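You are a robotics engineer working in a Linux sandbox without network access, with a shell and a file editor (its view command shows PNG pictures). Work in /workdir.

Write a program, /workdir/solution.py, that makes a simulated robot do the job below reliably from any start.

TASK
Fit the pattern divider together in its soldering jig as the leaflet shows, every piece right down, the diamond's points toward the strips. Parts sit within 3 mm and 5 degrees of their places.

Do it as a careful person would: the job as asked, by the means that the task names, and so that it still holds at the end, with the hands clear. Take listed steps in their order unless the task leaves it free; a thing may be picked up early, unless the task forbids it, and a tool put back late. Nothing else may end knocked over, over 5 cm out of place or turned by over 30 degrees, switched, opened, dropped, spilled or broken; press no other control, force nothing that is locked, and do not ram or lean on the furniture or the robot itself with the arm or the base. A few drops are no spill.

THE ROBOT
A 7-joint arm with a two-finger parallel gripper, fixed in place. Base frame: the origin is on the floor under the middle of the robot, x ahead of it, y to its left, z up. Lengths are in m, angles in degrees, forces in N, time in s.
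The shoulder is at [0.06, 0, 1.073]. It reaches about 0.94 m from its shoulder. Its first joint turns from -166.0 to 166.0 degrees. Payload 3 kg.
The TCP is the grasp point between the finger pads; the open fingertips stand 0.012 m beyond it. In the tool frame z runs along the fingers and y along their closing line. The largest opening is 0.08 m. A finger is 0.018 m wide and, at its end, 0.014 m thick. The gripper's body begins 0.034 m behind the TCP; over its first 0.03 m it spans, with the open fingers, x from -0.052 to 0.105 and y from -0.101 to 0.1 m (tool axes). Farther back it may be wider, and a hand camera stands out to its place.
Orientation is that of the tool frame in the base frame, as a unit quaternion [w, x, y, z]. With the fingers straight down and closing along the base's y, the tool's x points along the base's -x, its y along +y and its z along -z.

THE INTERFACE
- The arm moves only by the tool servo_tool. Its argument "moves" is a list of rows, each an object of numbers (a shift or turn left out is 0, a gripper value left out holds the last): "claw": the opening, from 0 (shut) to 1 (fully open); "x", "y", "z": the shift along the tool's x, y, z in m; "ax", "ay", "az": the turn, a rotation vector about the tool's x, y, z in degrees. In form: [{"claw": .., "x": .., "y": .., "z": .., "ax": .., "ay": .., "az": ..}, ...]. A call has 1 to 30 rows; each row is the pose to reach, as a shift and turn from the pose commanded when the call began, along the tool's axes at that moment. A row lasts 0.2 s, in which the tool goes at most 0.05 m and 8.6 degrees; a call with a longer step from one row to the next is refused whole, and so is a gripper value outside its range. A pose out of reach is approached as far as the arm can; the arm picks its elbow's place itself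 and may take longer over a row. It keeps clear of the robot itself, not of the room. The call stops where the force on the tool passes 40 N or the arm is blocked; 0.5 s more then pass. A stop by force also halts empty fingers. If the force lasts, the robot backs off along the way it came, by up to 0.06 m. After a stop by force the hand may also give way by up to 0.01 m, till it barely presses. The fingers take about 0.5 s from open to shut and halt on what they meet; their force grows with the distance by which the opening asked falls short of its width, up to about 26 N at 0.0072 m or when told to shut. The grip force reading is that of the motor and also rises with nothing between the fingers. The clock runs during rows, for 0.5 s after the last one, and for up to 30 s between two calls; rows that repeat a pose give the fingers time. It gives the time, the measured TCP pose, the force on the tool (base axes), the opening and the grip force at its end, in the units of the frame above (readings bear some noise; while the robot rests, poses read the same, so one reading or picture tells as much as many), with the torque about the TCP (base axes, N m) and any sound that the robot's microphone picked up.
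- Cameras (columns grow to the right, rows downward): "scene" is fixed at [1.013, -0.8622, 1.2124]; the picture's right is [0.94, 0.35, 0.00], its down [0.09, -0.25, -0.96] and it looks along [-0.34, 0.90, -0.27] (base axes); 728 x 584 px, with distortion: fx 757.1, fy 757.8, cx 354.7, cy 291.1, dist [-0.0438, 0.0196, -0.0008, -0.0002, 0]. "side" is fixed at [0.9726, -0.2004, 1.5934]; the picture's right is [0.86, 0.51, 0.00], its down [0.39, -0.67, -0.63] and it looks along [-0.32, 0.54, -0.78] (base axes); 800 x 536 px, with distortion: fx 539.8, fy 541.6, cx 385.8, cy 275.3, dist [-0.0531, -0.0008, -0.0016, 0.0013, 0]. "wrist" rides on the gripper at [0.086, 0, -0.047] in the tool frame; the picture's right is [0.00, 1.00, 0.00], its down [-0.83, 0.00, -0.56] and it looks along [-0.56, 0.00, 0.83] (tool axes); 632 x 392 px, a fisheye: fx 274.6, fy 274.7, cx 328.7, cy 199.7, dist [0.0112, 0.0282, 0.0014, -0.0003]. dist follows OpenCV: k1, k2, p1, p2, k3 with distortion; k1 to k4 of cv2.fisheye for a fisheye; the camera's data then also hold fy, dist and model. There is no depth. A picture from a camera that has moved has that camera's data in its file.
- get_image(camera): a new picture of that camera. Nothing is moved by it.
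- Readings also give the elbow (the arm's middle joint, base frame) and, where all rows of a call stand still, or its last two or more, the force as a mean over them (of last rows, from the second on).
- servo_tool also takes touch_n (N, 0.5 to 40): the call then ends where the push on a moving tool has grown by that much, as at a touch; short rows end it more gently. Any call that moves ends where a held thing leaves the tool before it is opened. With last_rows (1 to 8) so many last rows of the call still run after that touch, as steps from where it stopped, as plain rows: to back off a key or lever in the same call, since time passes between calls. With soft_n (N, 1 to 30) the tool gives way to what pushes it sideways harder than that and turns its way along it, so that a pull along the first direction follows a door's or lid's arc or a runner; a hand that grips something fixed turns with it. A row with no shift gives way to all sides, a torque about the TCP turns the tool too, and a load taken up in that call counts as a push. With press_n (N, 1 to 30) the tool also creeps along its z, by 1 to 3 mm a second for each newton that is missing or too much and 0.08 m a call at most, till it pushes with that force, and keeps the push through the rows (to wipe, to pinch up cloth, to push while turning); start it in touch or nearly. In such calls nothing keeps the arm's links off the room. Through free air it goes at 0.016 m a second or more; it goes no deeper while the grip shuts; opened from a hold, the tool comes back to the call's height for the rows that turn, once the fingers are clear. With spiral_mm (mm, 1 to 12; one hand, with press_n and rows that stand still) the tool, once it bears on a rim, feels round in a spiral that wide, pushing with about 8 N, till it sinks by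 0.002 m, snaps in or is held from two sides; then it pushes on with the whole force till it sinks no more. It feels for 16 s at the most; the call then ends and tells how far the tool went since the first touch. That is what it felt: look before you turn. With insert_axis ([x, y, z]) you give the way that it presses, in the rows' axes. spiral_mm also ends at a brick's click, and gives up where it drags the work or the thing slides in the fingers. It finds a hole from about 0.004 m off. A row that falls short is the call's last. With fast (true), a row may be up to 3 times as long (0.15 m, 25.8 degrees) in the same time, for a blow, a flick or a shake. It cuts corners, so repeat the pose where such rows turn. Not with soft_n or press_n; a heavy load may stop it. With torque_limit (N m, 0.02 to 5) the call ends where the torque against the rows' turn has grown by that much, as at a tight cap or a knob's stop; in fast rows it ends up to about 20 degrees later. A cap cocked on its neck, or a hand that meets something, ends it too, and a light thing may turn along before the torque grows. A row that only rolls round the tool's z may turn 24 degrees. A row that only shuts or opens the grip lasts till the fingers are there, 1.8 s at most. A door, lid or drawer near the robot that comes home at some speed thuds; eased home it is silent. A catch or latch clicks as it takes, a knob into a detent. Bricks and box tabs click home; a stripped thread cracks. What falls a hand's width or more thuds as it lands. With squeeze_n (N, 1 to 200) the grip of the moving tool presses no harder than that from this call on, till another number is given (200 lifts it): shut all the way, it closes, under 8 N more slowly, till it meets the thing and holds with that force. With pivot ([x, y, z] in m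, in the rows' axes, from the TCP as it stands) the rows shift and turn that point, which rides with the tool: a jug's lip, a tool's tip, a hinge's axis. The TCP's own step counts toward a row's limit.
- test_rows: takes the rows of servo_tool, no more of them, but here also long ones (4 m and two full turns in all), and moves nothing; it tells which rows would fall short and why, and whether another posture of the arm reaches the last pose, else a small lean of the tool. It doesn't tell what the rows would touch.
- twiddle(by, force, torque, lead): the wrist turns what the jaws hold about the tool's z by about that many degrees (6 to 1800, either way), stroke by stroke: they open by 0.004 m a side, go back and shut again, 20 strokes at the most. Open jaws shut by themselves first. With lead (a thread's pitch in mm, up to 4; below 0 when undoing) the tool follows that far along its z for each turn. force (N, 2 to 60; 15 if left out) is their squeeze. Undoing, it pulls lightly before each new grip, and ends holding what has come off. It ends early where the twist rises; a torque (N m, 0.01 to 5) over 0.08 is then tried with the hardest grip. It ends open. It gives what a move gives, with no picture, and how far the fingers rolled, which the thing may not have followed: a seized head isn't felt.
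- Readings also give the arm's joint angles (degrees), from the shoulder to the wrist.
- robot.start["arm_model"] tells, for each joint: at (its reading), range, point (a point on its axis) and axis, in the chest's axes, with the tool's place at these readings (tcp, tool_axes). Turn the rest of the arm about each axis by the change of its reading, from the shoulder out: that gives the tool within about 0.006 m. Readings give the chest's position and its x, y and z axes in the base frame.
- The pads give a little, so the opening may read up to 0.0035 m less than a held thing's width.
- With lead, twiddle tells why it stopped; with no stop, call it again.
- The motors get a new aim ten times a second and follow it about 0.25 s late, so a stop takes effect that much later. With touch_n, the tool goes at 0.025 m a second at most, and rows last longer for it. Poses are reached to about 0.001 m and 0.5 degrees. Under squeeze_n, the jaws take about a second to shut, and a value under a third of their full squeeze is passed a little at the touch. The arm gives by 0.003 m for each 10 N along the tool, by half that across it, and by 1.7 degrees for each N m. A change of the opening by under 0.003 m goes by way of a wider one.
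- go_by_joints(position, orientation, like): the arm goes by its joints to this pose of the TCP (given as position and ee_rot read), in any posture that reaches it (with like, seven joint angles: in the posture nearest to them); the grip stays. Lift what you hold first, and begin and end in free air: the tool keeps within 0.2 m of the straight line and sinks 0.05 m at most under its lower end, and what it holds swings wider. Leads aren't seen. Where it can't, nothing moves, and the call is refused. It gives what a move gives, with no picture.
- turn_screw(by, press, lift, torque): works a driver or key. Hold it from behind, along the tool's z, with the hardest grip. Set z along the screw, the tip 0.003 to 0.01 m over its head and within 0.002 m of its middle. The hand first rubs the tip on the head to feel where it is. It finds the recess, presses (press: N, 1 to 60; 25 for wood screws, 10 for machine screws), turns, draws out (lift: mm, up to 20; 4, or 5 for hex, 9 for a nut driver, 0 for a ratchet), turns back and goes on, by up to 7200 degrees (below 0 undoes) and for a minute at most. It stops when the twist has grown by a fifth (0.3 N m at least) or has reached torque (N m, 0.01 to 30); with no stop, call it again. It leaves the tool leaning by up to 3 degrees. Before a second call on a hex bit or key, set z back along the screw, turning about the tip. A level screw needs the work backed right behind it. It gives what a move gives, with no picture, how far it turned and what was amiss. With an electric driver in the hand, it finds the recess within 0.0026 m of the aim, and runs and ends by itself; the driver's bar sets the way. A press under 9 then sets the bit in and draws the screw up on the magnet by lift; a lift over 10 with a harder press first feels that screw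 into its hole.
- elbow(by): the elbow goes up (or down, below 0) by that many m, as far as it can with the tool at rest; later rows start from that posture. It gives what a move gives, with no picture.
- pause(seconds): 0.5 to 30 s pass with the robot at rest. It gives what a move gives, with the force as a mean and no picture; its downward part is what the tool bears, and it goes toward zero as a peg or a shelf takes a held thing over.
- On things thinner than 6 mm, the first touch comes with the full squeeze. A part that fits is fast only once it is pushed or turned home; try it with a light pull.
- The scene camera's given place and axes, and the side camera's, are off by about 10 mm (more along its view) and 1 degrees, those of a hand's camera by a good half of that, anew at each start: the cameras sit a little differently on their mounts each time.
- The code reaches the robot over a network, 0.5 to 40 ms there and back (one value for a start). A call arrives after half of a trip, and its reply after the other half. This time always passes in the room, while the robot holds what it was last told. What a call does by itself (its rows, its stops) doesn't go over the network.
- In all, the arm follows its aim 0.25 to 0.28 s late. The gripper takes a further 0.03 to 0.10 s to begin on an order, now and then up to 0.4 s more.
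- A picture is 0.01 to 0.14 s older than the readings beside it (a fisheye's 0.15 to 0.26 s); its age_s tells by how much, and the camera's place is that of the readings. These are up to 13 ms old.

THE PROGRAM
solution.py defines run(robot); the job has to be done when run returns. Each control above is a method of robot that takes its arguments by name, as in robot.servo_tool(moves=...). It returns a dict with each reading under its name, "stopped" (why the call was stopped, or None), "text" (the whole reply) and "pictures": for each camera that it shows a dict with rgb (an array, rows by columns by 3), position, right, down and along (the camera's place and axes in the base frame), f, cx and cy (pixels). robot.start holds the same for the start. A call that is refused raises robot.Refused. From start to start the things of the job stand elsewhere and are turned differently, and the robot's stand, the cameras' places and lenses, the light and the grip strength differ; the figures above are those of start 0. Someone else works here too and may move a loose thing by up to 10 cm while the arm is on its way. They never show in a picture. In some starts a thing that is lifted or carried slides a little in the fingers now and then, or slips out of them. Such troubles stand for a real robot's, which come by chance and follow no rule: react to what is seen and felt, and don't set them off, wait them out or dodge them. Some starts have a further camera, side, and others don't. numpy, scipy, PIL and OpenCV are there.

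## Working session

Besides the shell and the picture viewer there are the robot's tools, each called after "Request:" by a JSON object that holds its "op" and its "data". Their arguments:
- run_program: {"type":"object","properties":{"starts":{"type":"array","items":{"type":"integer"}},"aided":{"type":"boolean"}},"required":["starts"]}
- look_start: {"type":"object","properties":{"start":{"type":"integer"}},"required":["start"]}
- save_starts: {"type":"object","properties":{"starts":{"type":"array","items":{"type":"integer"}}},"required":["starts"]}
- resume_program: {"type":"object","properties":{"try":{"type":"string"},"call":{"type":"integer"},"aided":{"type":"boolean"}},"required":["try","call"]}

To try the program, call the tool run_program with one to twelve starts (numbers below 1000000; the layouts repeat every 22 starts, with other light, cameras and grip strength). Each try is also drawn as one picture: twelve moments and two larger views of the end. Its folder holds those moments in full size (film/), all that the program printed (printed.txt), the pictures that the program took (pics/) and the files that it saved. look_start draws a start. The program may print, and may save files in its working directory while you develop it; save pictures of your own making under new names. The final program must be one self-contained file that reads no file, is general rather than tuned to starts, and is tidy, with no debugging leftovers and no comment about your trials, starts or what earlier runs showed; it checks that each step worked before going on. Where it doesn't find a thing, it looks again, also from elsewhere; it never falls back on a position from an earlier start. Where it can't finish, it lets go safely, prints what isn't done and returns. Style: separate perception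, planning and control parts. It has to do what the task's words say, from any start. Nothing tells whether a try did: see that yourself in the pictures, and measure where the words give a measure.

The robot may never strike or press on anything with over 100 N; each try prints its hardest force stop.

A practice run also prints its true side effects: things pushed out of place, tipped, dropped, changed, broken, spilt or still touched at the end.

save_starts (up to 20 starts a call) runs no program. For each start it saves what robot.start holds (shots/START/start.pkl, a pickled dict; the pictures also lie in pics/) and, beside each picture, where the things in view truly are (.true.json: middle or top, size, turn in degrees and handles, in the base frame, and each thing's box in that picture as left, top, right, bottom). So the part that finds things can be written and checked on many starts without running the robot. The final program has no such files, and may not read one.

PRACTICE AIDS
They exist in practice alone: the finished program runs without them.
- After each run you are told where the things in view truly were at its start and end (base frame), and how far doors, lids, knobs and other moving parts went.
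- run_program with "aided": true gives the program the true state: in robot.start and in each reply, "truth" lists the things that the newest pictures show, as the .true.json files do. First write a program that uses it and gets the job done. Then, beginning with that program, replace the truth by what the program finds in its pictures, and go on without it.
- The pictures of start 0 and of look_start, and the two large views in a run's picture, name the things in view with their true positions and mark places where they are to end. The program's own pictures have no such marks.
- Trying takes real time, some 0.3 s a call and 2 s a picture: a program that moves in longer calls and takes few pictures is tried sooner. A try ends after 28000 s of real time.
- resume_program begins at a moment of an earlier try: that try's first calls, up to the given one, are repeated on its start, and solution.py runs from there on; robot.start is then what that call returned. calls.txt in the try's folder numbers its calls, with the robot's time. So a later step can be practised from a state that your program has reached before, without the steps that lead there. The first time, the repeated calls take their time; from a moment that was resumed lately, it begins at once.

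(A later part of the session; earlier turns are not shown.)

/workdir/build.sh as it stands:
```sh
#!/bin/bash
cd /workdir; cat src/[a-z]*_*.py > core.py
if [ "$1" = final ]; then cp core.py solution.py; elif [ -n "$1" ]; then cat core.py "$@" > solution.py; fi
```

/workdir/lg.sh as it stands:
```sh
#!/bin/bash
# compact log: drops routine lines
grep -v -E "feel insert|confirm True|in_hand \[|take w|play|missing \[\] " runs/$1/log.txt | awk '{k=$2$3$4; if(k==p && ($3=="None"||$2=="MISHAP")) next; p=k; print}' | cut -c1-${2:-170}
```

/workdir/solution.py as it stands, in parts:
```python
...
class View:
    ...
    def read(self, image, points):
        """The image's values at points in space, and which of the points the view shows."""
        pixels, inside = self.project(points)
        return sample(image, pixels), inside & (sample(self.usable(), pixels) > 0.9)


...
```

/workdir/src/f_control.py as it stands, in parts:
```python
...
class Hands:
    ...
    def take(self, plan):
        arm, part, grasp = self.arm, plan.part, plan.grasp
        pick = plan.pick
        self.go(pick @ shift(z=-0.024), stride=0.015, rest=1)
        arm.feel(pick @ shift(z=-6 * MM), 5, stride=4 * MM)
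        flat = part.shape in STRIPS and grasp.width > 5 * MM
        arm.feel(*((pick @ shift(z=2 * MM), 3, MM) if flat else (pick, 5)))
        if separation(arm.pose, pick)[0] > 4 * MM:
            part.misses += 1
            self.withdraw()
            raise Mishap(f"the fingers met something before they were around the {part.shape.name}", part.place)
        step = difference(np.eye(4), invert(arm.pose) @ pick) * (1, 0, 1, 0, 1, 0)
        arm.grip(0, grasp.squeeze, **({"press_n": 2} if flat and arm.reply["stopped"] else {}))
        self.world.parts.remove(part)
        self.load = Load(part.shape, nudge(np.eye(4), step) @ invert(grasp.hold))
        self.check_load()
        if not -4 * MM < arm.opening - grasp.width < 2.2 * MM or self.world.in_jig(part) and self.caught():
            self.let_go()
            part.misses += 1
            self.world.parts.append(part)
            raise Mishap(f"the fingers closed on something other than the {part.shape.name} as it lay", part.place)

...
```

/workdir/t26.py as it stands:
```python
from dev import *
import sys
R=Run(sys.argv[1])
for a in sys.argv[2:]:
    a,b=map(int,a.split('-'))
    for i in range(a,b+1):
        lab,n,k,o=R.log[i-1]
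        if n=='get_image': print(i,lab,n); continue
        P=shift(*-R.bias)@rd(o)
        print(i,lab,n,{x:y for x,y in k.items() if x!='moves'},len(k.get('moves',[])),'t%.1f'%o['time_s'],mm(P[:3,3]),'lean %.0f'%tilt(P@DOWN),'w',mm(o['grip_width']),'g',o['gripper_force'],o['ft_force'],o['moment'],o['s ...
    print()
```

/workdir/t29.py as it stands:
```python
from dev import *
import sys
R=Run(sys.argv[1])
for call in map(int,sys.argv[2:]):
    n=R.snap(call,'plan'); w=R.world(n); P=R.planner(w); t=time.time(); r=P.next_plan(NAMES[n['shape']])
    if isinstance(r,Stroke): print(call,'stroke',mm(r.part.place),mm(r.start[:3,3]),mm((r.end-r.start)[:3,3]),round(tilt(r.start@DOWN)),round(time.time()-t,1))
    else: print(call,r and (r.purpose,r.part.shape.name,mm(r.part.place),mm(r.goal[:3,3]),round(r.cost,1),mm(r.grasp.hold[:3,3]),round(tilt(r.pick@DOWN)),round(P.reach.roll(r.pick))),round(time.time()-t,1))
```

```bash
cd /workdir && ./lg.sh 018_start13 | tail -40; python3 mkres.py 018_start13 380 plan; cat dev.py
```

```text
581 update [761.  224.7 749.2] missing ['cross strip'] 3.2s
593 update [455.9 620.8 749.2] missing ['cross strip'] 2.3s
606 update [864.8  90.1 749.2] missing ['cross strip'] 1.6s
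619 update [352.1 755.5 749.2] missing ['cross strip'] 1.4s
632 update [481.7 325.1 749.2] missing ['cross strip'] 3.2s
644 adopt cross strip [752.1 311.5 787.4] tilt 132 0.87 0.78 0.72
644 next_plan seat long strip [704.9 353.6 793.6] tilt 22 cost 3.2 hold [0.  0.  7.1] lean 8 roll 0 j7 15 0.2s
662 next_plan None long strip
675 confirm False cross strip [641.9 313.3 813.7] 0.30 0.33 0.57 2111 
675 confirm False cross strip [690.4 324.8 806.2] 0.30 0.33 0.46 2017 
675 confirm False long strip [728.7 257.8 778.2] 0.16 0.11 0.00 2260 
675 confirm False long strip [715.3 306.8 778. ] 0.48 0.49 0.53 2183 
675 confirm False cross strip [783.2 345.1 772.5] 0.24 0.17 0.49 1609 
675 confirm False cross strip [752.1 311.5 787.4] 0.22 0.23 0.43 2063 
675 adopt long strip [713.9 306.3 776. ] tilt 41 1.01 1.00 0.51
675 adopt cross strip [589.9 298.2 782.4] tilt 9 1.15 0.98 0.96
675 adopt cross strip [548.9 335.5 783.8] tilt 32 1.15 0.89 0.90
675 update [728.7 257.8 778.2] missing ['long strip', 'cross strip'] 4.8s
687 adopt long strip [480.4 287.6 741.9] tilt 99 0.98 1.05 0.61
687 adopt cross strip [483.3 405.2 781.3] tilt 8 1.04 0.96 0.97
687 update [704.9 353.6 793.6] missing ['cross strip'] 5.3s
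699 confirm False cross strip [548.9 335.5 783.8] 0.84 0.38 0.82 2458 
699 adopt cross strip [555.6 332.8 782. ] tilt 8 1.11 0.90 0.92
699 adopt cross strip [518.8 369.7 782. ] tilt 6 1.07 0.88 0.94
699 next_plan None long strip
712 next_plan park ring [695.4 277.9 771.1] tilt 90 cost 9.3 hold [7.9 0.  1.4] lean 80 roll 0 j7 -167 3.1s
724 feel set_down 3 T [-0.5  0.   6.9] [-0.2 -0.5  0.6] [-2.  3. -1.]
738 adopt ring [407.6 503.2 762.3] tilt 0 1.05 1.06 0.56
738 next_plan stroke long strip [714.1 306.4 775.6] tilt 41 by [-26.3 -18.3   0. ] lean 0 0.3s
741 feel drag 3 - [ 0.2 -0.2  0.3] [ 0.6  0.3 -1. ] [-1.  2.  3.]
742 MISHAP in drag the long strip is not felt where it was seen [714.1 306.4 775.6]
754 confirm False long strip [714.1 306.4 775.6] 0.15 0.18 0.00 2561 
754 update [714.1 306.4 775.6] missing ['long strip'] 3.2s
766 update [714.1 306.4 775.6] missing ['long strip'] 3.0s
778 adopt long strip [438.8 482.4 761.8] tilt 1 1.00 0.94 0.67
778 next_plan park ring [618.3 485.9 781.9] tilt 0 cost 0.2 hold [ 0.  0. 15.] lean 0 roll 0 j7 -19 0.8s
790 feel set_down 3 T [ 0.  -0.   7.8] [-0.6 -0.1  0.3] [ 2. -1.  1.]
804 adopt ring [765.7 336.2 761.9] tilt 0 1.08 1.10 0.69
804 next_plan seat long strip [438.8 482.4 761.8] tilt 1 cost 2.0 hold [-10.   0.   6.] lean 0 roll 0 j7 -55 0.2s
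822 next_plan None long strip
snapshot at 380 plan [('handle', [906.7, 252.5, 775.5]), ('diamond', [753.2, 171.9, 761.8]), ('long strip', [661.4, 475.8, 782.2]), ('long strip', [626.1, 440.7, 782.2]), ('long strip', [590.6, 405.3, 782.1]), ('long strip', [555.2, 370.5, 782.1]), ('cross strip', [555.6, 476.1, 782.2]), ('cross strip', [590.8, 440.7, 782.2]), ('cross strip', [625.9, 405.6, 782.1]), ('cross strip', [662.0, 370.0, 782.1]), ('ring', [683.5, 299.2, 772.0]), ('ring', [679.2, 422.8, 782.2]), ('ring', [608.5, 493.5, 782.2]), ('ring', [541.6, 428.0, 791.3])] 912712
from core import *
import pickle,time
np.set_printoptions(suppress=True,linewidth=170,precision=3)
def rd(s):
    q=s['ee_rot']; return frame(Rotation.from_quat([*q[1:],q[0]]).as_matrix(),s['position'])
def survey(i):
    S=pickle.load(open(f'runs/007_start{i}/survey.pkl','rb')); m=Mount()
    V=[View(v['pic'],m,rd(v['state']),v['state']['grip_width']) for v in S['views']]
    return V,S['truth0']
SH={'soldering jig':JIG,'long brass strip':LONG_STRIP,'tinned cross strip':CROSS_STRIP,'copper ring':RING,'copper diamond':DIAMOND,'bridge handle':HANDLE}
def tpose(t,board=None):
    sh=SH[t['name']]; P=shift(*t['centre'])@turn('z',t['yaw']+(90 if sh is HANDLE else 0))
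    if sh is JIG: P=P@shift(z=-0.016)
    if board is None: return P
    B=shift(*board['centre'])@turn('z',board['yaw'])
    if sh is HANDLE and 1<t['tilt']<6:
        e=[np.abs(apply(invert(B)@P,(s*.075,0,0))[:2])-(.37,.16) for s in(1,-1)]
        P=P@turn('y',t['tilt']*(1 if e[0].max()>e[1].max() else -1))
    if 45>t['tilt']>5 and sh in(RING,DIAMOND):
        l=apply(invert(B),P[:3,3])
        out=B[:3,0]*np.sign(l[0]) if abs(l[0])-.37>abs(l[1])-.16 else B[:3,1]*np.sign(l[1])
        P=nudge(P,np.r_[0,0,0,np.cross(UP,out)*np.radians(t['tilt'])])
    return P
def boardof(T):
    b=np.mean([t['centre'] for t in T if 'brass' in t['name']],0); return dict(centre=[b[0]+.1325,b[1]-.2205,.75],yaw=-45)
CAM=frame(np.array([[0,-.8264,-.5631],[1,0,0],[0,-.5631,.8264]]),(.0858,0,-.0474))
def load(path):
    L=pickle.load(open(path+'/log.pkl','rb')); m=Mount(); V=[]
    for i,(lab,n,k,o) in enumerate(L):
        if n=='get_image' and 'wrist' in o['pictures']:
            v=View(o['pictures']['wrist'],m,None,L[i-1][3]['grip_width']); v.tool=v.reported@invert(CAM); v.label=lab; v.i=i+1; v.truth=o.get('truth'); V.append(v)
    return V
def draw(view,items,scale=3,others=None,crop=True,gamma=.8):
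    im=cv2.resize((255*(view.rgb[...,::-1]/255.)**gamma).astype('u1'),None,fx=scale,fy=scale,interpolation=cv2.INTER_CUBIC); A=[]
    for sh,P in items:
        bl=Boxes.union([sh.boxes.placed(P),view.hand(),others or Boxes()])
        _,px,nr,_,w=visible_edges(sh.edges,P,view,bl); A.append(px)
        for p in px: cv2.circle(im,tuple(np.round(((p+.5)*scale-.5)*8).astype(int).tolist()),6,(0,255,0),-1,cv2.LINE_AA,3)
    A=np.concatenate(A) if A else []
    if crop and len(A):
        a=np.maximum(A.min(0)-12,0).astype(int)*scale; b=(A.max(0)+12).astype(int)*scale; im=im[a[1]:b[1],a[0]:b[0]]
    return im
def sheet(ims,path='v/a.png',W=1900):
    rows=[[]]
    for i in ims:
        if sum(j.shape[1]+4 for j in rows[-1])+i.shape[1]>W and rows[-1]: rows.append([])
        rows[-1].append(i[:,:W])
    out=[]
    for r in rows:
        h=max(i.shape[0] for i in r); x=np.hstack([np.pad(i,((0,h+4-i.shape[0]),(0,4),(0,0))) for i in r]); out.append(x)
    w=max(o.shape[1] for o in out); cv2.imwrite(path,np.vstack([np.pad(o,((0,0),(0,w-o.shape[1]),(0,0))) for o in out]))
def dd(A,B):
    d=difference(np.eye(4),invert(A)@B); return np.r_[d[:3]*1000,np.degrees(d[3:])]
def ortho(view,P,ur,vr,s=8,gamma=.8):
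    u,v=np.meshgrid(np.arange(ur[0],ur[1],1/s),np.arange(vr[0],vr[1],1/s))
    px,ins=view.project(apply(P,np.stack([u,v,0*u],-1)*MM))
    im=cv2.remap(view.rgb,px.astype('f4'),None,cv2.INTER_CUBIC)*ins[...,None]
    im=np.ascontiguousarray((255*(im[...,::-1]/255.)**gamma).astype('u1'))
    for k in range(-400,400):
        if s<4 and k%10: continue
        x=int((k-ur[0])*s); cv2.line(im,(x,0),(x,10 if k%5==0 else 4),(0,255,0),1)
        if k%(10 if s>=4 else 50)==0: cv2.putText(im,str(k),(x-10,24),0,0.4,(0,255,255),1)
        y=int((k-vr[0])*s); cv2.line(im,(0,y),(10 if k%5==0 else 4,y),(0,255,0),1)
        if k%(10 if s>=4 else 50)==0: cv2.putText(im,str(k),(12,y+4),0,0.4,(0,255,255),1)
    return im
def surveyed(i):
    C=pickle.load(open('cal007.pkl','rb')); V,T=survey(i); B=boardof(T); V[0].mount.error=C[i][0]; J=C[i][1]
    b=np.mean([difference(v.reported@invert(CAM),v.tool) for v in V],0)[:3]*(1,1,0)
    items=[(SH[t['name']],shift(*-b)@tpose(t,B)) for t in T if t['name'] in SH]
    balance_colours(V,J)
    return V,J,items
def match(sh,P,items):
    s,Q=min(items,key=lambda it:np.linalg.norm(it[1][:3,3]-P[:3,3]))
    ax=2 if s in(RING,DIAMOND) else 0
    a=np.degrees(np.arccos(min(1,abs(P[:3,ax]@Q[:3,ax]))))
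    r=np.degrees(np.arccos(min(1,max(abs(P[:3,0]@Q[:3,0]),abs(P[:3,0]@Q[:3,1]))))) if s is DIAMOND else 0 if s is RING else np.degrees(np.arccos(np.clip(P[:3,2]@Q[:3,2],-1,1)))
    return f'{"ok" if s is sh else s.name} d{np.linalg.norm(P[:3,3]-Q[:3,3])*1000:.1f} a{a:.0f} r{r:.0f}'
def top(F,key,n=8):
    F=sorted(F,key=lambda f:-key(f)); G=[]
    for f in F:
        if all(np.linalg.norm(f.pose[:3,3]-g.pose[:3,3])>.018 for g in G): G.append(f)
    return G[:n]
def show(G,items): return ' | '.join(f'{f.shape.name[0]} {f.score:.2f} {f.detail:.2f} {f.colour:.2f} '+match(f.shape,f.pose,items) for f in G)
import os
def loadcal(path):
    V=load(path); f=path+'/cal.pkl'
    T=V[0].truth; J=tpose([t for t in T if 'jig' in t['name']][0])
    if not os.path.exists(f):
        st=path.split('start')[-1]; C=pickle.load(open('cal007.pkl','rb'))
        if int(st) in C: e=C[int(st)][0]
        else:
            calibrate_mount([v for v in V if v.label=='find'][:9]+V[:1],J[:3,3]+(0,0,.01)); e=V[0].mount.error
        pickle.dump(e,open(f,'wb'))
    V[0].mount.error=pickle.load(open(f,'rb'))
    L=pickle.load(open(path+'/log.pkl','rb'))
    b=np.median([difference(v.tool,rd(L[v.i-2][3]))[:3] for v in V],0)
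    for v in V: v.tool=rd(L[v.i-2][3]); v.tool[:2,3]-=b[:2]; v.bias=b*(1,1,0)
    balance_colours(V[:1],J)
    return V,shift(*-V[0].bias)@J
NAMES={s.name:s for s in (JIG,RACK,*SEATS)}
class Run:
        import glob
        path=glob.glob('runs/'+path)[0]
        d=pickle.load(open(path+'/log.pkl','rb')); s.log,s.snaps,s.bias=d[:3]; s.start=d[3] if len(d)>3 else pickle.load(open('shots/0/start.pkl','rb')); s.mount=Mount(); s.V={}; s.path=path
        l=s.snaps[-1] if s.snaps else None
        if l is not None: s.mount.error,s.mount.grey=(l['error'],l['grey']) if isinstance(l,dict) else l[6:8]
        if s.bias is None: s.bias=np.zeros(3)
        for i,(lab,n,k,o) in enumerate(s.log):
            if n=='get_image':
                r=s.log[i-1][3]; v=View(o['pictures']['wrist'],s.mount,shift(*-s.bias)@rd(r),r['grip_width']); v.i=i+1; v.label=lab; s.V[i+1]=v
        s.base=s
        if isinstance(l,dict) and l['first'] and l['first'][0]<0:
            for q in sorted(glob.glob('runs/*_'+path.split('_')[-1]))[::-1]:
                if q<path and os.path.exists(q+'/log.txt') and not open(q+'/log.txt').readline().startswith('3 survey'):
                    s.base=Run(q[5:]); s.V.update({-i:v for i,v in s.base.V.items()}); s.start=s.base.start; break
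    def snap(s,call,what=None):
        return [n for n in s.snaps if n['call']<=call and what in(None,n['what'])][-1]
    def world(s,n):
        w=World(); w.jig=n['jig']; w.racks={NAMES[k]:v for k,v in n['racks'].items()}; w.clutter=n['clutter']; w.quality=n['quality']; w.first_views=[s.V[i] for i in n['first']]
        w.parts=[Part(NAMES[a],b,[s.V[i] for i in c],d,e) for a,b,c,d,e in n['parts']]; return w
    def planner(s,w): return Planner(Reach(s.start),w)
    def pics(s,*ii,things=(),scale=1.5,path='v/a.png',crop=False):
        ims=[]
        for i in ii:
            im=draw(s.V[i],things,scale,crop=crop); cv2.putText(im,f'{i} {s.V[i].label}',(5,20),0,.7,(0,255,255),2); ims.append(im)
        sheet(ims,path)
mm=lambda p:np.round(np.asarray(p)*1000,1)
```

```bash
cd /workdir && ./lg.sh 018_start12 | tail -60
```

```text
142 next_plan seat cross strip [781.8 320.9 762. ] tilt 1 cost 1.2 hold [0.  0.  7.1] lean 8 roll 0 j7 -22 0.6s
159 next_plan seat cross strip [811.3 291.2 762. ] tilt 0 cost 4.7 hold [ 0.   0.  14.1] lean 8 roll 4 j7 -23 0.4s
177 next_plan seat cross strip [841.1 261.5 762. ] tilt 1 cost 7.3 hold [ 0.   0.  14.1] lean 8 roll 8 j7 -25 0.3s
185 INJECT cross strip 7 8 [658. 325. 843.]
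187 MISHAP in seat the cross strip is not in the fingers [631.5 334.9 845.1]
199 adopt cross strip [676.4 321.9 758.1] tilt 17 0.97 0.87 0.99
199 next_plan None cross strip
211 next_plan stroke cross strip [676.1 321.3 760.7] tilt 16 by [-121.7  -91.     0. ] lean 10 12.8s
215 feel drag 3 T [ 0.1  0.8 13.1] [-0.2 -0.8  0.8] [-1.  0.  1.]
232 adopt cross strip [635.3 274.4 749.5] tilt 90 1.02 0.96 0.99
232 next_plan stroke cross strip [635.3 274.4 749.5] tilt 90 by [ 19.2 -25.6   0. ] lean 0 1.6s
236 feel drag 3 T [-0.5 -0.8 12.8] [ 0.1 -0.3 -0.8] [ 0. -2. -2.]
253 update [654.5 248.8 749.5] missing ['cross strip'] 4.1s
265 adopt cross strip [651.9 254.6 749.1] tilt 91 0.99 0.94 0.99
265 next_plan park ring [432.5 519.1 762. ] tilt 0 cost 0.1 hold [ 0.  0. 15.] lean 0 roll 0 j7 -36 2.2s
277 feel set_down 3 T [-0.2  0.6  7.8] [ 1.   0.  -0.4] [ 4. -1.  2.]
292 adopt ring [764.7 338.6 761.9] tilt 0 1.13 1.14 0.65
292 next_plan erect cross strip [651.9 254.6 749.1] tilt 91 cost 25.9 hold [  0.  -12.6   0. ] lean 90 roll 0 j7 -16 0.5s
299 feel take 3 T [-0.4  0.1  2.9] [ 0.5 -1.1  1. ] [-5. -2.  2.]
302 MISHAP in set_down the cross strip is not in the fingers [650.3 255.  797. ]
315 adopt cross strip [646.2 257.8 749.8] tilt 90 0.97 0.99 1.00
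315 next_plan stroke cross strip [646.2 257.8 749.8] tilt 90 by [  9.3 -13.1   0. ] lean 0 1.9s
319 feel drag 3 T [-0.2  0.5 12.4] [-0.4 -0.2  0.9] [-2. -2. -3.]
335 adopt cross strip [652.8 249.9 749.8] tilt 89 0.98 1.01 1.00
335 next_plan erect cross strip [652.8 249.9 749.8] tilt 89 cost 21.9 hold [  0. -11.   0.] lean 90 roll 0 j7 -13 0.2s
342 feel take 3 T [-0.6  1.8  2.6] [-0.8 -0.2 -0.4] [0. 1. 0.]
348 feel set_down 3 T [0.1 1.  7.9] [ 0.1  0.3 -0.4] [-1. -1. -1.]
350 feel erect 5 - [-0.1 -0.5 -0. ] [-0.6 -0.3  0.2] [-2.  2.  0.]
352 feel erect 3 T [-0.2  1.   3.2] [-0.2 -0.7  0. ] [-2. -1.  2.]
354 feel erect 5 - [-0.5 -0.2 -0. ] [ 0.4 -0.3 -0.3] [ 0. -1.  2.]
355    erect grip 9.0 -> 8.4 [-0.2  0.9 -0.5]
357    erect grip 0 -> 1.0 [-0.3  0.   0.1]
379 next_plan seat ring [390.  421.5 762.1] tilt 0 cost 0.1 hold [ 0.  0. 15.] lean 0 roll 0 j7 -23 0.1s
397 next_plan seat ring [622.7 172.2 761.9] tilt 0 cost 0.0 hold [ 0.  0. 15.] lean 0 roll 0 j7 -28 0.1s
405 INJECT ring 7 10 [606. 346. 843.]
407 MISHAP in seat the ring is not in the fingers [595.5 460.8 841.7]
419 adopt ring [607.2 320.7 808.1] tilt 0 1.12 1.13 0.62
419 next_plan seat ring [607.2 320.7 808.1] tilt 0 cost 0.1 hold [ 0.  0. 15.] lean 0 roll 0 j7 -30 0.0s
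437 next_plan seat ring [267.8 590.6 762. ] tilt 0 cost 0.1 hold [ 0.  0. 15.] lean 0 roll 0 j7 -34 0.0s
445 INJECT ring 6 14 [389. 486. 815.]
457 next_plan seat ring [764.7 338.6 761.9] tilt 0 cost 0.2 hold [ 0.  0. 15.] lean 0 roll 0 j7 -49 0.0s
465 INJECT ring 9 9 [516. 403. 842.]
467 MISHAP in seat the ring is not in the fingers [517.1 402.7 840.7]
479 adopt ring [547.8 391.3 807.6] tilt 0 1.15 1.14 0.62
479 next_plan seat ring [547.8 391.3 807.6] tilt 0 cost 0.1 hold [ 0.  0. 15.] lean 0 roll 0 j7 -36 0.0s
487 INJECT ring 2 2 [517. 404. 843.]
489 MISHAP in seat the ring is not in the fingers [516.4 405.3 843.1]
501 adopt ring [518.9 401.4 793.5] tilt 41 1.05 1.06 0.74
501 next_plan seat ring [518.9 401.4 793.5] tilt 41 cost 2.2 hold [ 0.  0. 15.] lean 0 roll 0 j7 -67 0.1s
512 jig_in_place False
525 move_jig [575.8 401.6 749. ] 122.07120168841203
547 next_plan seat diamond [741.2 123.8 762. ] tilt 1 cost 0.4 hold [ 0.  0. 15.] lean 0 roll 0 j7 3 0.0s
555 INJECT diamond 6 11 [666. 251. 830.]
557 MISHAP in seat the diamond is not in the fingers [606.  351.2 845.4]
569 adopt diamond [674.5 240.3 761.9] tilt 1 1.04 1.09 0.58
569 next_plan seat diamond [674.5 240.3 761.9] tilt 1 cost 0.4 hold [ 0.  0. 15.] lean 0 roll 0 j7 -14 0.0s
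577 INJECT diamond 7 7 [590. 379. 843.]
579 MISHAP in seat the diamond is not in the fingers [579.2 401.6 842.4]
591 adopt diamond [605.1 364.4 781.9] tilt 0 1.12 1.10 0.54
591 next_plan None diamond
```

```bash
cd /workdir && sed -i 's/grasp.width < 2.2 \* MM/grasp.width < 1.6 * MM/' src/f_control.py && ./build.sh xd.py xr.py && python3 -c "import ast;ast.parse(open('solution.py').read())"; ls runs | tail -5; sed -n 378,382p runs/018_start13/calls.txt | cut -c1-200
```

```text
016_start6
016_start7
017_start7
018_start12
018_start13
378 568.6 s servo_tool
379 569.7 s pause
380 569.7 s get_image
381 578.8 s servo_tool
382 579.9 s pause
```

Request:
{"op": "resume_program", "data": {"try": "018_start13", "call": 380}}

```text
start 13: the program ran to its end; ended at 818 s after 175 calls; force stops 0; side effects: none; picture: runs/019_start13/film.png
truly, at the start (base frame, m): soldering jig middle [0.608, 0.424, 0.765], turned -45.0 degrees; long brass strip middle [0.513, 0.682, 0.762], turned -45.0 degrees; tinned cross strip middle [0.753, 0.35, 0.762], turned 45.0 degrees; copper ring middle [0.235, 0.596, 0.758], turned 127.0 degrees; long brass strip middle [0.483, 0.653, 0.762], turned -45.0 degrees; tinned cross strip middle [0.783, 0.32, 0.762], turned 45.0 degrees; copper ring middle [0.313, 0.558, 0.762], turned -11.0 degrees; long brass strip middle [0.453, 0.623, 0.762], turned -45.0 degrees; tinned cross strip middle [0.812, 0.291, 0.762], turned 45.0 degrees; copper ring middle [0.391, 0.433, 0.762], turned 86.0 degrees; long brass strip middle [0.424, 0.593, 0.762], turned -45.0 degrees; tinned cross strip middle [0.842, 0.261, 0.762], turned 45.0 degrees; copper ring middle [0.644, 0.179, 0.762], turned 127.0 degrees; copper diamond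 middle [0.753, 0.173, 0.762], turned -148.0 degrees; bridge handle middle [0.906, 0.254, 0.776], turned -40.0 degrees
truly, at the end (base frame, m): soldering jig middle [0.608, 0.425, 0.765], turned -45.0 degrees; long brass strip middle [0.555, 0.372, 0.782], turned -45.0 degrees; tinned cross strip middle [0.555, 0.478, 0.782], turned 45.0 degrees; copper ring middle [0.608, 0.354, 0.782], turned -119.0 degrees; long brass strip middle [0.59, 0.407, 0.782], turned -45.0 degrees; tinned cross strip middle [0.59, 0.443, 0.782], turned 45.0 degrees; copper ring middle [0.608, 0.495, 0.782], turned -26.0 degrees; long brass strip middle [0.625, 0.443, 0.782], turned -45.0 degrees; tinned cross strip middle [0.626, 0.407, 0.782], turned 45.0 degrees; copper ring middle [0.679, 0.424, 0.782], turned 62.0 degrees; long brass strip middle [0.661, 0.478, 0.782], turned -45.0 degrees; tinned cross strip middle [0.661, 0.372, 0.782], turned 45.0 degrees; copper ring middle [0.537, 0.424, 0.782], turned 98.0 degrees; copper diamond middle [0.607, 0.425, 0.782], turned -90.0 degrees; bridge handle middle [0.607, 0.426, 0.817], turned -45.0 degrees; divider board middle [0.601, 0.418, 0.75], turned -45.0 degrees
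Mishap: the ring is not in the fingers.
The divider is fitted together.
```

```bash
cd /workdir && cat runs/019_start13/log.txt | cut -c1-190
```

```text
3 survey q 0.75 jig [608.4 422.8 749.2] 135.0 bias [-0.4  1.4  0. ] mount [ 1.5 -0.4 -7.2 -0.2  0.1 -0.2] clutter 85 830.9 0s
15 update [608.4 422.8 749.2] missing [] 1.2s
15 next_plan park ring [541.5 427.9 791.4] tilt 90 cost 28.6 hold [16.7  0.   3. ] lean 80 roll 0 j7 -3 4.0s
18 confirm True ring [541.5 427.9 791.2] 1.01 1.03 0.80 1437 
23 take w 43.2
28 feel set_down 3 T [ 0.3 -0.2  7.9] [-0.5 -0.2  0.7] [-1.  1. -1.]
42 adopt ring [409.1 504.1 762. ] tilt 0 1.06 1.05 0.61
42 update [410.6 498.2 771.7] missing [] 0.4s
42 next_plan seat ring [409.1 504.1 762. ] tilt 0 cost 0.1 hold [ 0.  0. 15.] lean 0 roll 0 j7 -35 2.2s
45 confirm True ring [409.2 504.1 761.8] 1.06 1.05 0.65 1962 
49 take w 45.2
53 in_hand [ 0.2  0.   0.3 -0.1  0.3  0. ]
53 play [-0.4  0.3 -0. ]
58 feel insert 6 - [-0.1  0.4 -0.1] [ 0.8 -0.5 -1.1] [0. 2. 1.]
60 next_plan park ring [683.5 299.2 772. ] tilt 90 cost 26.1 hold [6.9 0.  4. ] lean 60 roll 0 j7 -118 2.8s
64 confirm True ring [683.4 298.9 772.2] 1.20 1.20 0.80 561 
68 take w 45.2
71 MISHAP in set_down the ring is not in the fingers [699.7 212.4 812.7]
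83 adopt ring [685.7 251.8 762.2] tilt 0 1.04 1.05 0.60
83 update [699.7 212.4 812.7] missing [] 0.6s
83 next_plan seat ring [685.7 251.8 762.2] tilt 0 cost 0.1 hold [ 0.  0. 15.] lean 0 roll 0 j7 -23 0.0s
86 confirm True ring [685.7 251.9 762.3] 1.07 1.08 0.63 1741 
90 take w 45.0
94 in_hand [-0.1 -0.  -0.4 -0.1  0.  -0. ]
94 play [-0.4  0.1 -0. ]
99 feel insert 6 - [-0.1 -0.3  0.3] [ 0.   0.5 -1. ] [-2. -2.  3.]
113 update [608.4 422.8 749.2] missing [] 1.0s
113 next_plan seat diamond [753.1 171.7 762. ] tilt 0 cost 0.2 hold [ 0.  0. 15.] lean 0 roll 0 j7 -18 0.0s
116 confirm True diamond [753.  171.8 762.4] 1.08 1.09 0.61 1726 
120 take w 31.5
124 in_hand [ 0.6  0.  -0.4 -0.   0.7 -0. ]
124 play [-0.3  0.1 -0. ]
129 feel insert 6 - [-1.1  0.3 -0.5] [-0.5  0.2 -0.8] [-1.  2.  0.]
143 update [608.4 422.8 749.2] missing [] 1.1s
143 next_plan seat handle [906.7 252.5 775.5] tilt 3 cost 10.1 hold [-28.   0.  27.] lean 40 roll 0 j7 -38 0.3s
146 confirm True handle [906.8 252.6 775.4] 0.95 0.93 0.70 725 
150 take w 17.8
154 in_hand [ 0.4 -0.   1.3 -0.1  1.1 -0.1]
154 play [-0.9  0.  -0. ]
159 feel insert 6 T [-0.8  0.8  3.2] [0.3 0.  0.6] [-9.  4. -1.]
173 update [608.4 422.8 749.2] missing [] 1.4s
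```

View /workdir/runs/019_start13/film.png

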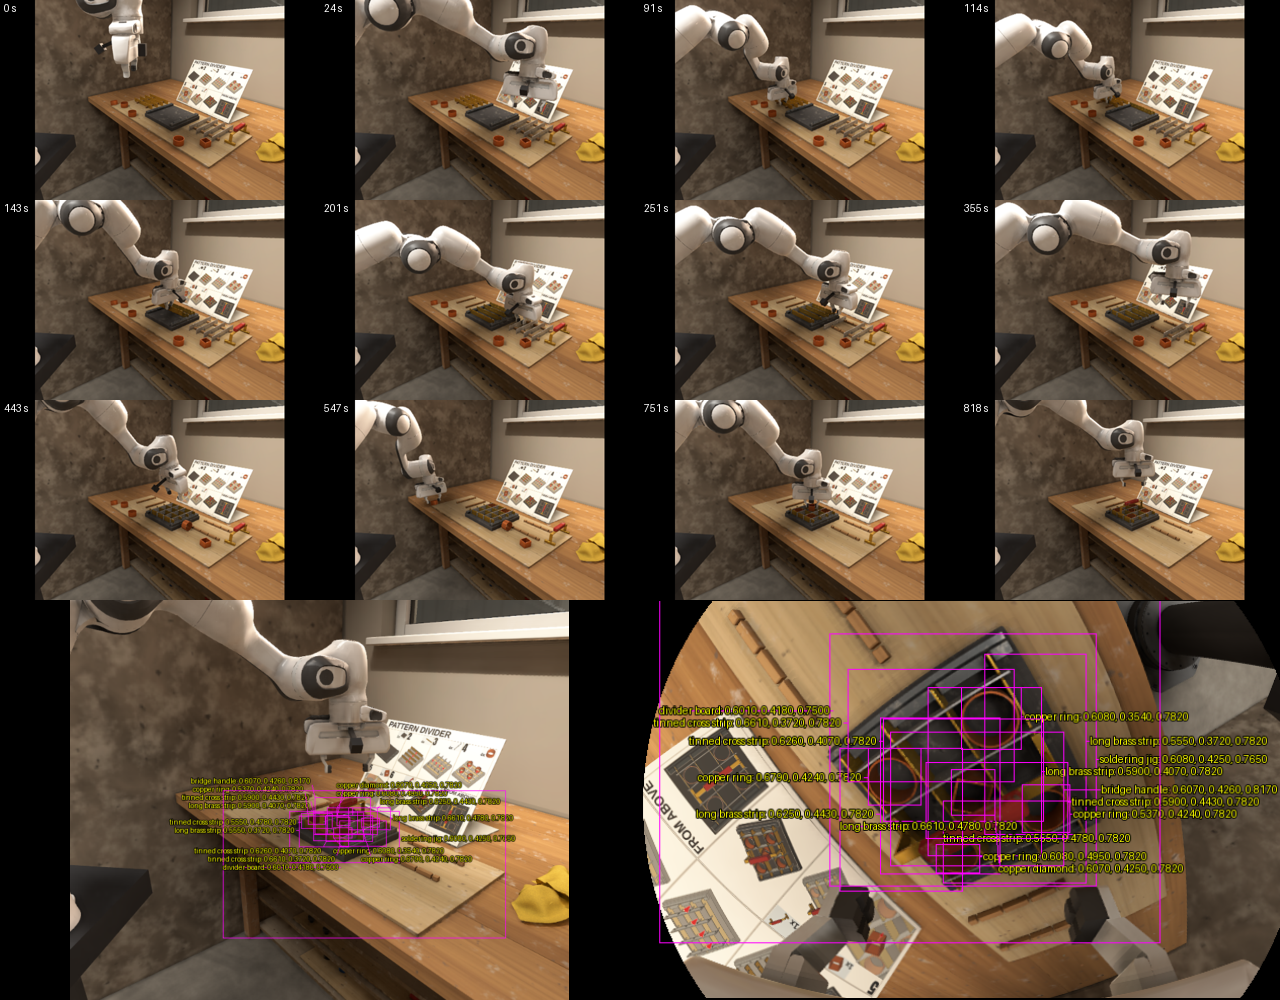

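```bash
cd /workdir && python3 mkres.py 018_start12 591 plan | cut -c1-300 && ./build.sh xd.py xr.py
```

```text
snapshot at 591 plan [('handle', [853.1, 193.0, 779.8]), ('long strip', [638.9, 441.2, 782.0]), ('long strip', [596.7, 414.4, 782.0]), ('long strip', [554.9, 388.2, 782.0]), ('long strip', [512.2, 361.4, 782.1]), ('cross strip', [536.0, 464.4, 782.0]), ('cross strip', [562.5, 421.9, 782.0]), ('cross
```

Request:
{"op": "resume_program", "data": {"try": "018_start12", "call": 591}}

```text
start 12: the program ran to its end; ended at 1129 s after 147 calls; force stops 0; side effects: none; picture: runs/020_start12/film.png
truly, at the start (base frame, m): soldering jig middle [0.587, 0.392, 0.765], turned 127.0 degrees; long brass strip middle [0.513, 0.682, 0.762], turned -45.0 degrees; tinned cross strip middle [0.753, 0.35, 0.762], turned 45.0 degrees; copper ring middle [0.269, 0.59, 0.762], turned 35.0 degrees; long brass strip middle [0.483, 0.653, 0.762], turned -45.0 degrees; tinned cross strip middle [0.783, 0.32, 0.762], turned 45.0 degrees; copper ring middle [0.433, 0.518, 0.762], turned -63.0 degrees; long brass strip middle [0.453, 0.623, 0.762], turned -45.0 degrees; tinned cross strip middle [0.812, 0.291, 0.762], turned 45.0 degrees; copper ring middle [0.391, 0.421, 0.762], turned 38.0 degrees; long brass strip middle [0.424, 0.593, 0.762], turned -45.0 degrees; tinned cross strip middle [0.842, 0.261, 0.762], turned 45.0 degrees; copper ring middle [0.624, 0.171, 0.762], turned 69.0 degrees; copper diamond middle [0.742, 0.123, 0.762], turned 8.0 degrees; bridge handle middle [0.854, 0.192, 0.78], turned -45.0 degrees
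truly, at the end (base frame, m): soldering jig middle [0.577, 0.401, 0.765], turned 122.0 degrees; long brass strip middle [0.514, 0.361, 0.782], turned -58.0 degrees; tinned cross strip middle [0.537, 0.464, 0.782], turned 32.0 degrees; copper ring middle [0.561, 0.331, 0.782], turned -11.0 degrees; long brass strip middle [0.556, 0.387, 0.782], turned -58.0 degrees; tinned cross strip middle [0.564, 0.422, 0.782], turned 32.0 degrees; copper ring middle [0.508, 0.415, 0.782], turned 167.0 degrees; long brass strip middle [0.598, 0.414, 0.782], turned -58.0 degrees; tinned cross strip middle [0.59, 0.38, 0.782], turned 32.0 degrees; copper ring middle [0.646, 0.387, 0.782], turned 19.0 degrees; long brass strip middle [0.64, 0.441, 0.782], turned -58.0 degrees; tinned cross strip middle [0.617, 0.337, 0.782], turned 32.0 degrees; copper ring middle [0.593, 0.469, 0.782], turned 82.0 degrees; copper diamond middle [0.575, 0.401, 0.782], turned -13.0 degrees; bridge handle middle [0.578, 0.4, 0.817], turned -57.0 degrees; divider board middle [0.602, 0.417, 0.75], turned -45.0 degrees
Mishap: the fingers met something before they were around the diamond.
The divider is fitted together.
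```

```bash
cd /workdir && cat runs/020_start12/log.txt | cut -c1-190
```

```text
3 survey q 0.77 jig [575.8 401.6 749. ] 122.1 bias [ 1.  -0.9  0. ] mount [ -2.1   0.1 -20.8  -0.4   0.6  -0.2] clutter 27 814.0 0s
15 update [575.8 401.6 749. ] missing [] 1.0s
15 steering True [5.6 0.3 0.3 4.4]
15 next_plan stroke diamond [605.2 364.3 782.2] tilt 0 by [5.6 0.2 0. ] lean 0 0.6s
18 feel drag 3 T [-0.8 -0.2 12.3] [0.4 0.3 0.5] [1. 3. 0.]
33 adopt diamond [609.2 363.9 781.8] tilt 0 1.02 0.93 0.57
33 update [610.8 364.5 782.2] missing [] 1.7s
33 next_plan park diamond [609.2 363.9 781.8] tilt 0 cost 21.7 hold [ 0.  13.8 15. ] lean 0 roll 0 j7 -89 0.3s
36 confirm True diamond [609.  363.9 782.1] 1.00 0.91 0.64 1863 
38 feel take 5 T [-1.6 -0.9  4.2] [-0.2  0.4  1. ] [ 1. -2.  1.]
39 feel take 5 T [-1.8 -0.7 10.3] [ 0.6 -1.2  1.8] [-3.  1.  7.]
40 MISHAP in take the fingers met something before they were around the diamond [609.  363.9 782.1]
52 update [609.  363.9 782.1] missing [] 1.3s
52 next_plan park diamond [609.1 363.8 781.9] tilt 1 cost 21.7 hold [ 0.  13.8 15. ] lean 0 roll 0 j7 -88 0.4s
55 confirm True diamond [609.1 363.9 782.1] 0.99 0.89 0.58 1639 
57 feel take 5 T [-0.  -0.9  4. ] [0.3 0.2 0.1] [-1. -5.  3.]
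60 take w 1.2
65 feel set_down 3 T [-0.2  0.8  7.7] [-0.8 -0.2  0.5] [-1. -1.  4.]
80 adopt diamond [656.1 249.5 762. ] tilt 1 1.03 1.01 0.51
80 update [655.3 250.  762. ] missing [] 1.3s
80 next_plan seat diamond [656.1 249.5 762. ] tilt 1 cost 0.2 hold [ 0.  0. 15.] lean 0 roll 0 j7 -22 0.0s
83 confirm True diamond [656.  249.5 762. ] 1.06 1.04 0.55 1922 
87 take w 31.3
91 in_hand [ 0.9  0.2 -0.8 -0.  -0.1  0. ]
91 play [ 0.5  0.1 -0. ]
95 feel insert 1.5 T [ 0.1 -0.1  4. ] [-0.5  0.3  0.1] [-3. -3.  3.]
98 in_hand [-0.1  0.   0.1 -0.1  0.   0.1]
98 play [ 0.6  0.6 -0. ]
101 feel insert 6 T [ 0.2  0.6 -0.3] [-0.1  0.   0.8] [-1. -1.  0.]
115 update [575.8 401.6 749. ] missing [] 1.5s
115 next_plan seat handle [853.1 193.  779.8] tilt 1 cost 1.3 hold [ 0.   0.  25.1] lean 8 roll 0 j7 -32 0.2s
118 confirm True handle [853.4 193.3 780.2] 1.05 0.97 0.48 855 
122 take w 17.5
126 in_hand [ 0.5  0.2  1.   0.1 -0.1 -0.1]
126 play [ 0.1  0.3 -0. ]
131 feel insert 6 T [ 1.  -0.3  2.4] [-0.9 -0.2 -0.2] [ 3. -1. -4.]
145 update [575.8 401.6 749. ] missing [] 1.4s
```

```bash
cd /workdir; python3 t26.py 018_start12 501-513 | cut -c1-220; grep -E "^(50[1-9]|51[0-9]) " runs/018_start12/log.txt | cut -c1-200; python3 t29.py 018_start12 501
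```

```text
501 look_from get_image
502 approach servo_tool {} 7 t796.5 [493.  432.9 842.1] lean 41 w 59.6 g 0.1 [0.4, -0.1, -0.6] [-0.03, 0.01, 0.01] None 
503 approach pause {'seconds': 0.6} 0 t797.6 [493.4 433.  841.2] lean 41 w 59.6 g 0.1 [0.7, 0.3, 0.5] [-0.01, 0.01, 0.01] None 
504 approach get_image
505 take servo_tool {} 3 t798.9 [502.1 423.5 823.6] lean 41 w 59.6 g 0.0 [0.9, 0.2, 1.1] [0.01, 0.07, -0.05] None 
506 take servo_tool {'touch_n': 5} 5 t800.4 [510.9 412.8 808.8] lean 41 w 59.6 g 0.2 [0.1, -0.4, 0.2] [0.02, 0.01, -0.05] None 
507 take servo_tool {'touch_n': 5} 3 t801.5 [513.4 409.2 804.8] lean 41 w 59.6 g 0.0 [0.2, -0.5, -0.4] [0.03, 0.0, 0.0] None 
508 take servo_tool {'squeeze_n': 200} 3 t807.5 [512.3 408.8 804.9] lean 41 w 48.0 g 45.2 [-3.0, -2.8, 1.9] [-0.03, 0.09, 0.17] None 
509 seat servo_tool {} 5 t809.2 [515.8 404.8 854.9] lean 42 w 47.6 g 44.8 [2.7, -4.3, -7.1] [-0.13, 0.18, -0.05] None 
510 seat servo_tool {} 11 t811.9 [512.5 407.1 849.1] lean 1 w 43.6 g 44.7 [-0.1, 0.1, 0.3] [0.01, 0.0, 0.0] None 
511 inspect pause {'seconds': 0.6} 0 t813.0 [512.5 407.  849. ] lean 1 w 43.6 g 45.2 [-1.2, 0.7, 0.4] [0.0, -0.01, 0.02] None 
512 inspect get_image
513 look_from servo_tool {} 1 t814.5 [512.6 407.3 857.6] lean 1 w 43.6 g 45.3 [0.2, 0.9, 0.1] [0.0, 0.01, 0.0] None 

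501 adopt ring [518.9 401.4 793.5] tilt 41 1.05 1.06 0.74
501 update [516.4 405.3 843.1] missing [] 1.7s
501 next_plan seat ring [518.9 401.4 793.5] tilt 41 cost 2.2 hold [ 0.  0. 15.] lean 0 roll 0 j7 -67 0.1s
504 confirm True ring [518.9 401.4 793.6] 1.06 1.06 0.75 1633 
508 take w 48.0
512 in_hand [ -4.3  -0.9   6.1   0.1 -11.3   0. ]
512 jig_in_place False
501 ('seat', 'ring', array([518.9, 401.4, 793.5]), array([516. , 402.5, 782. ]), np.float64(6.4), array([ 0. ,  0. , 20.6]), 53, -63) 1.1
```

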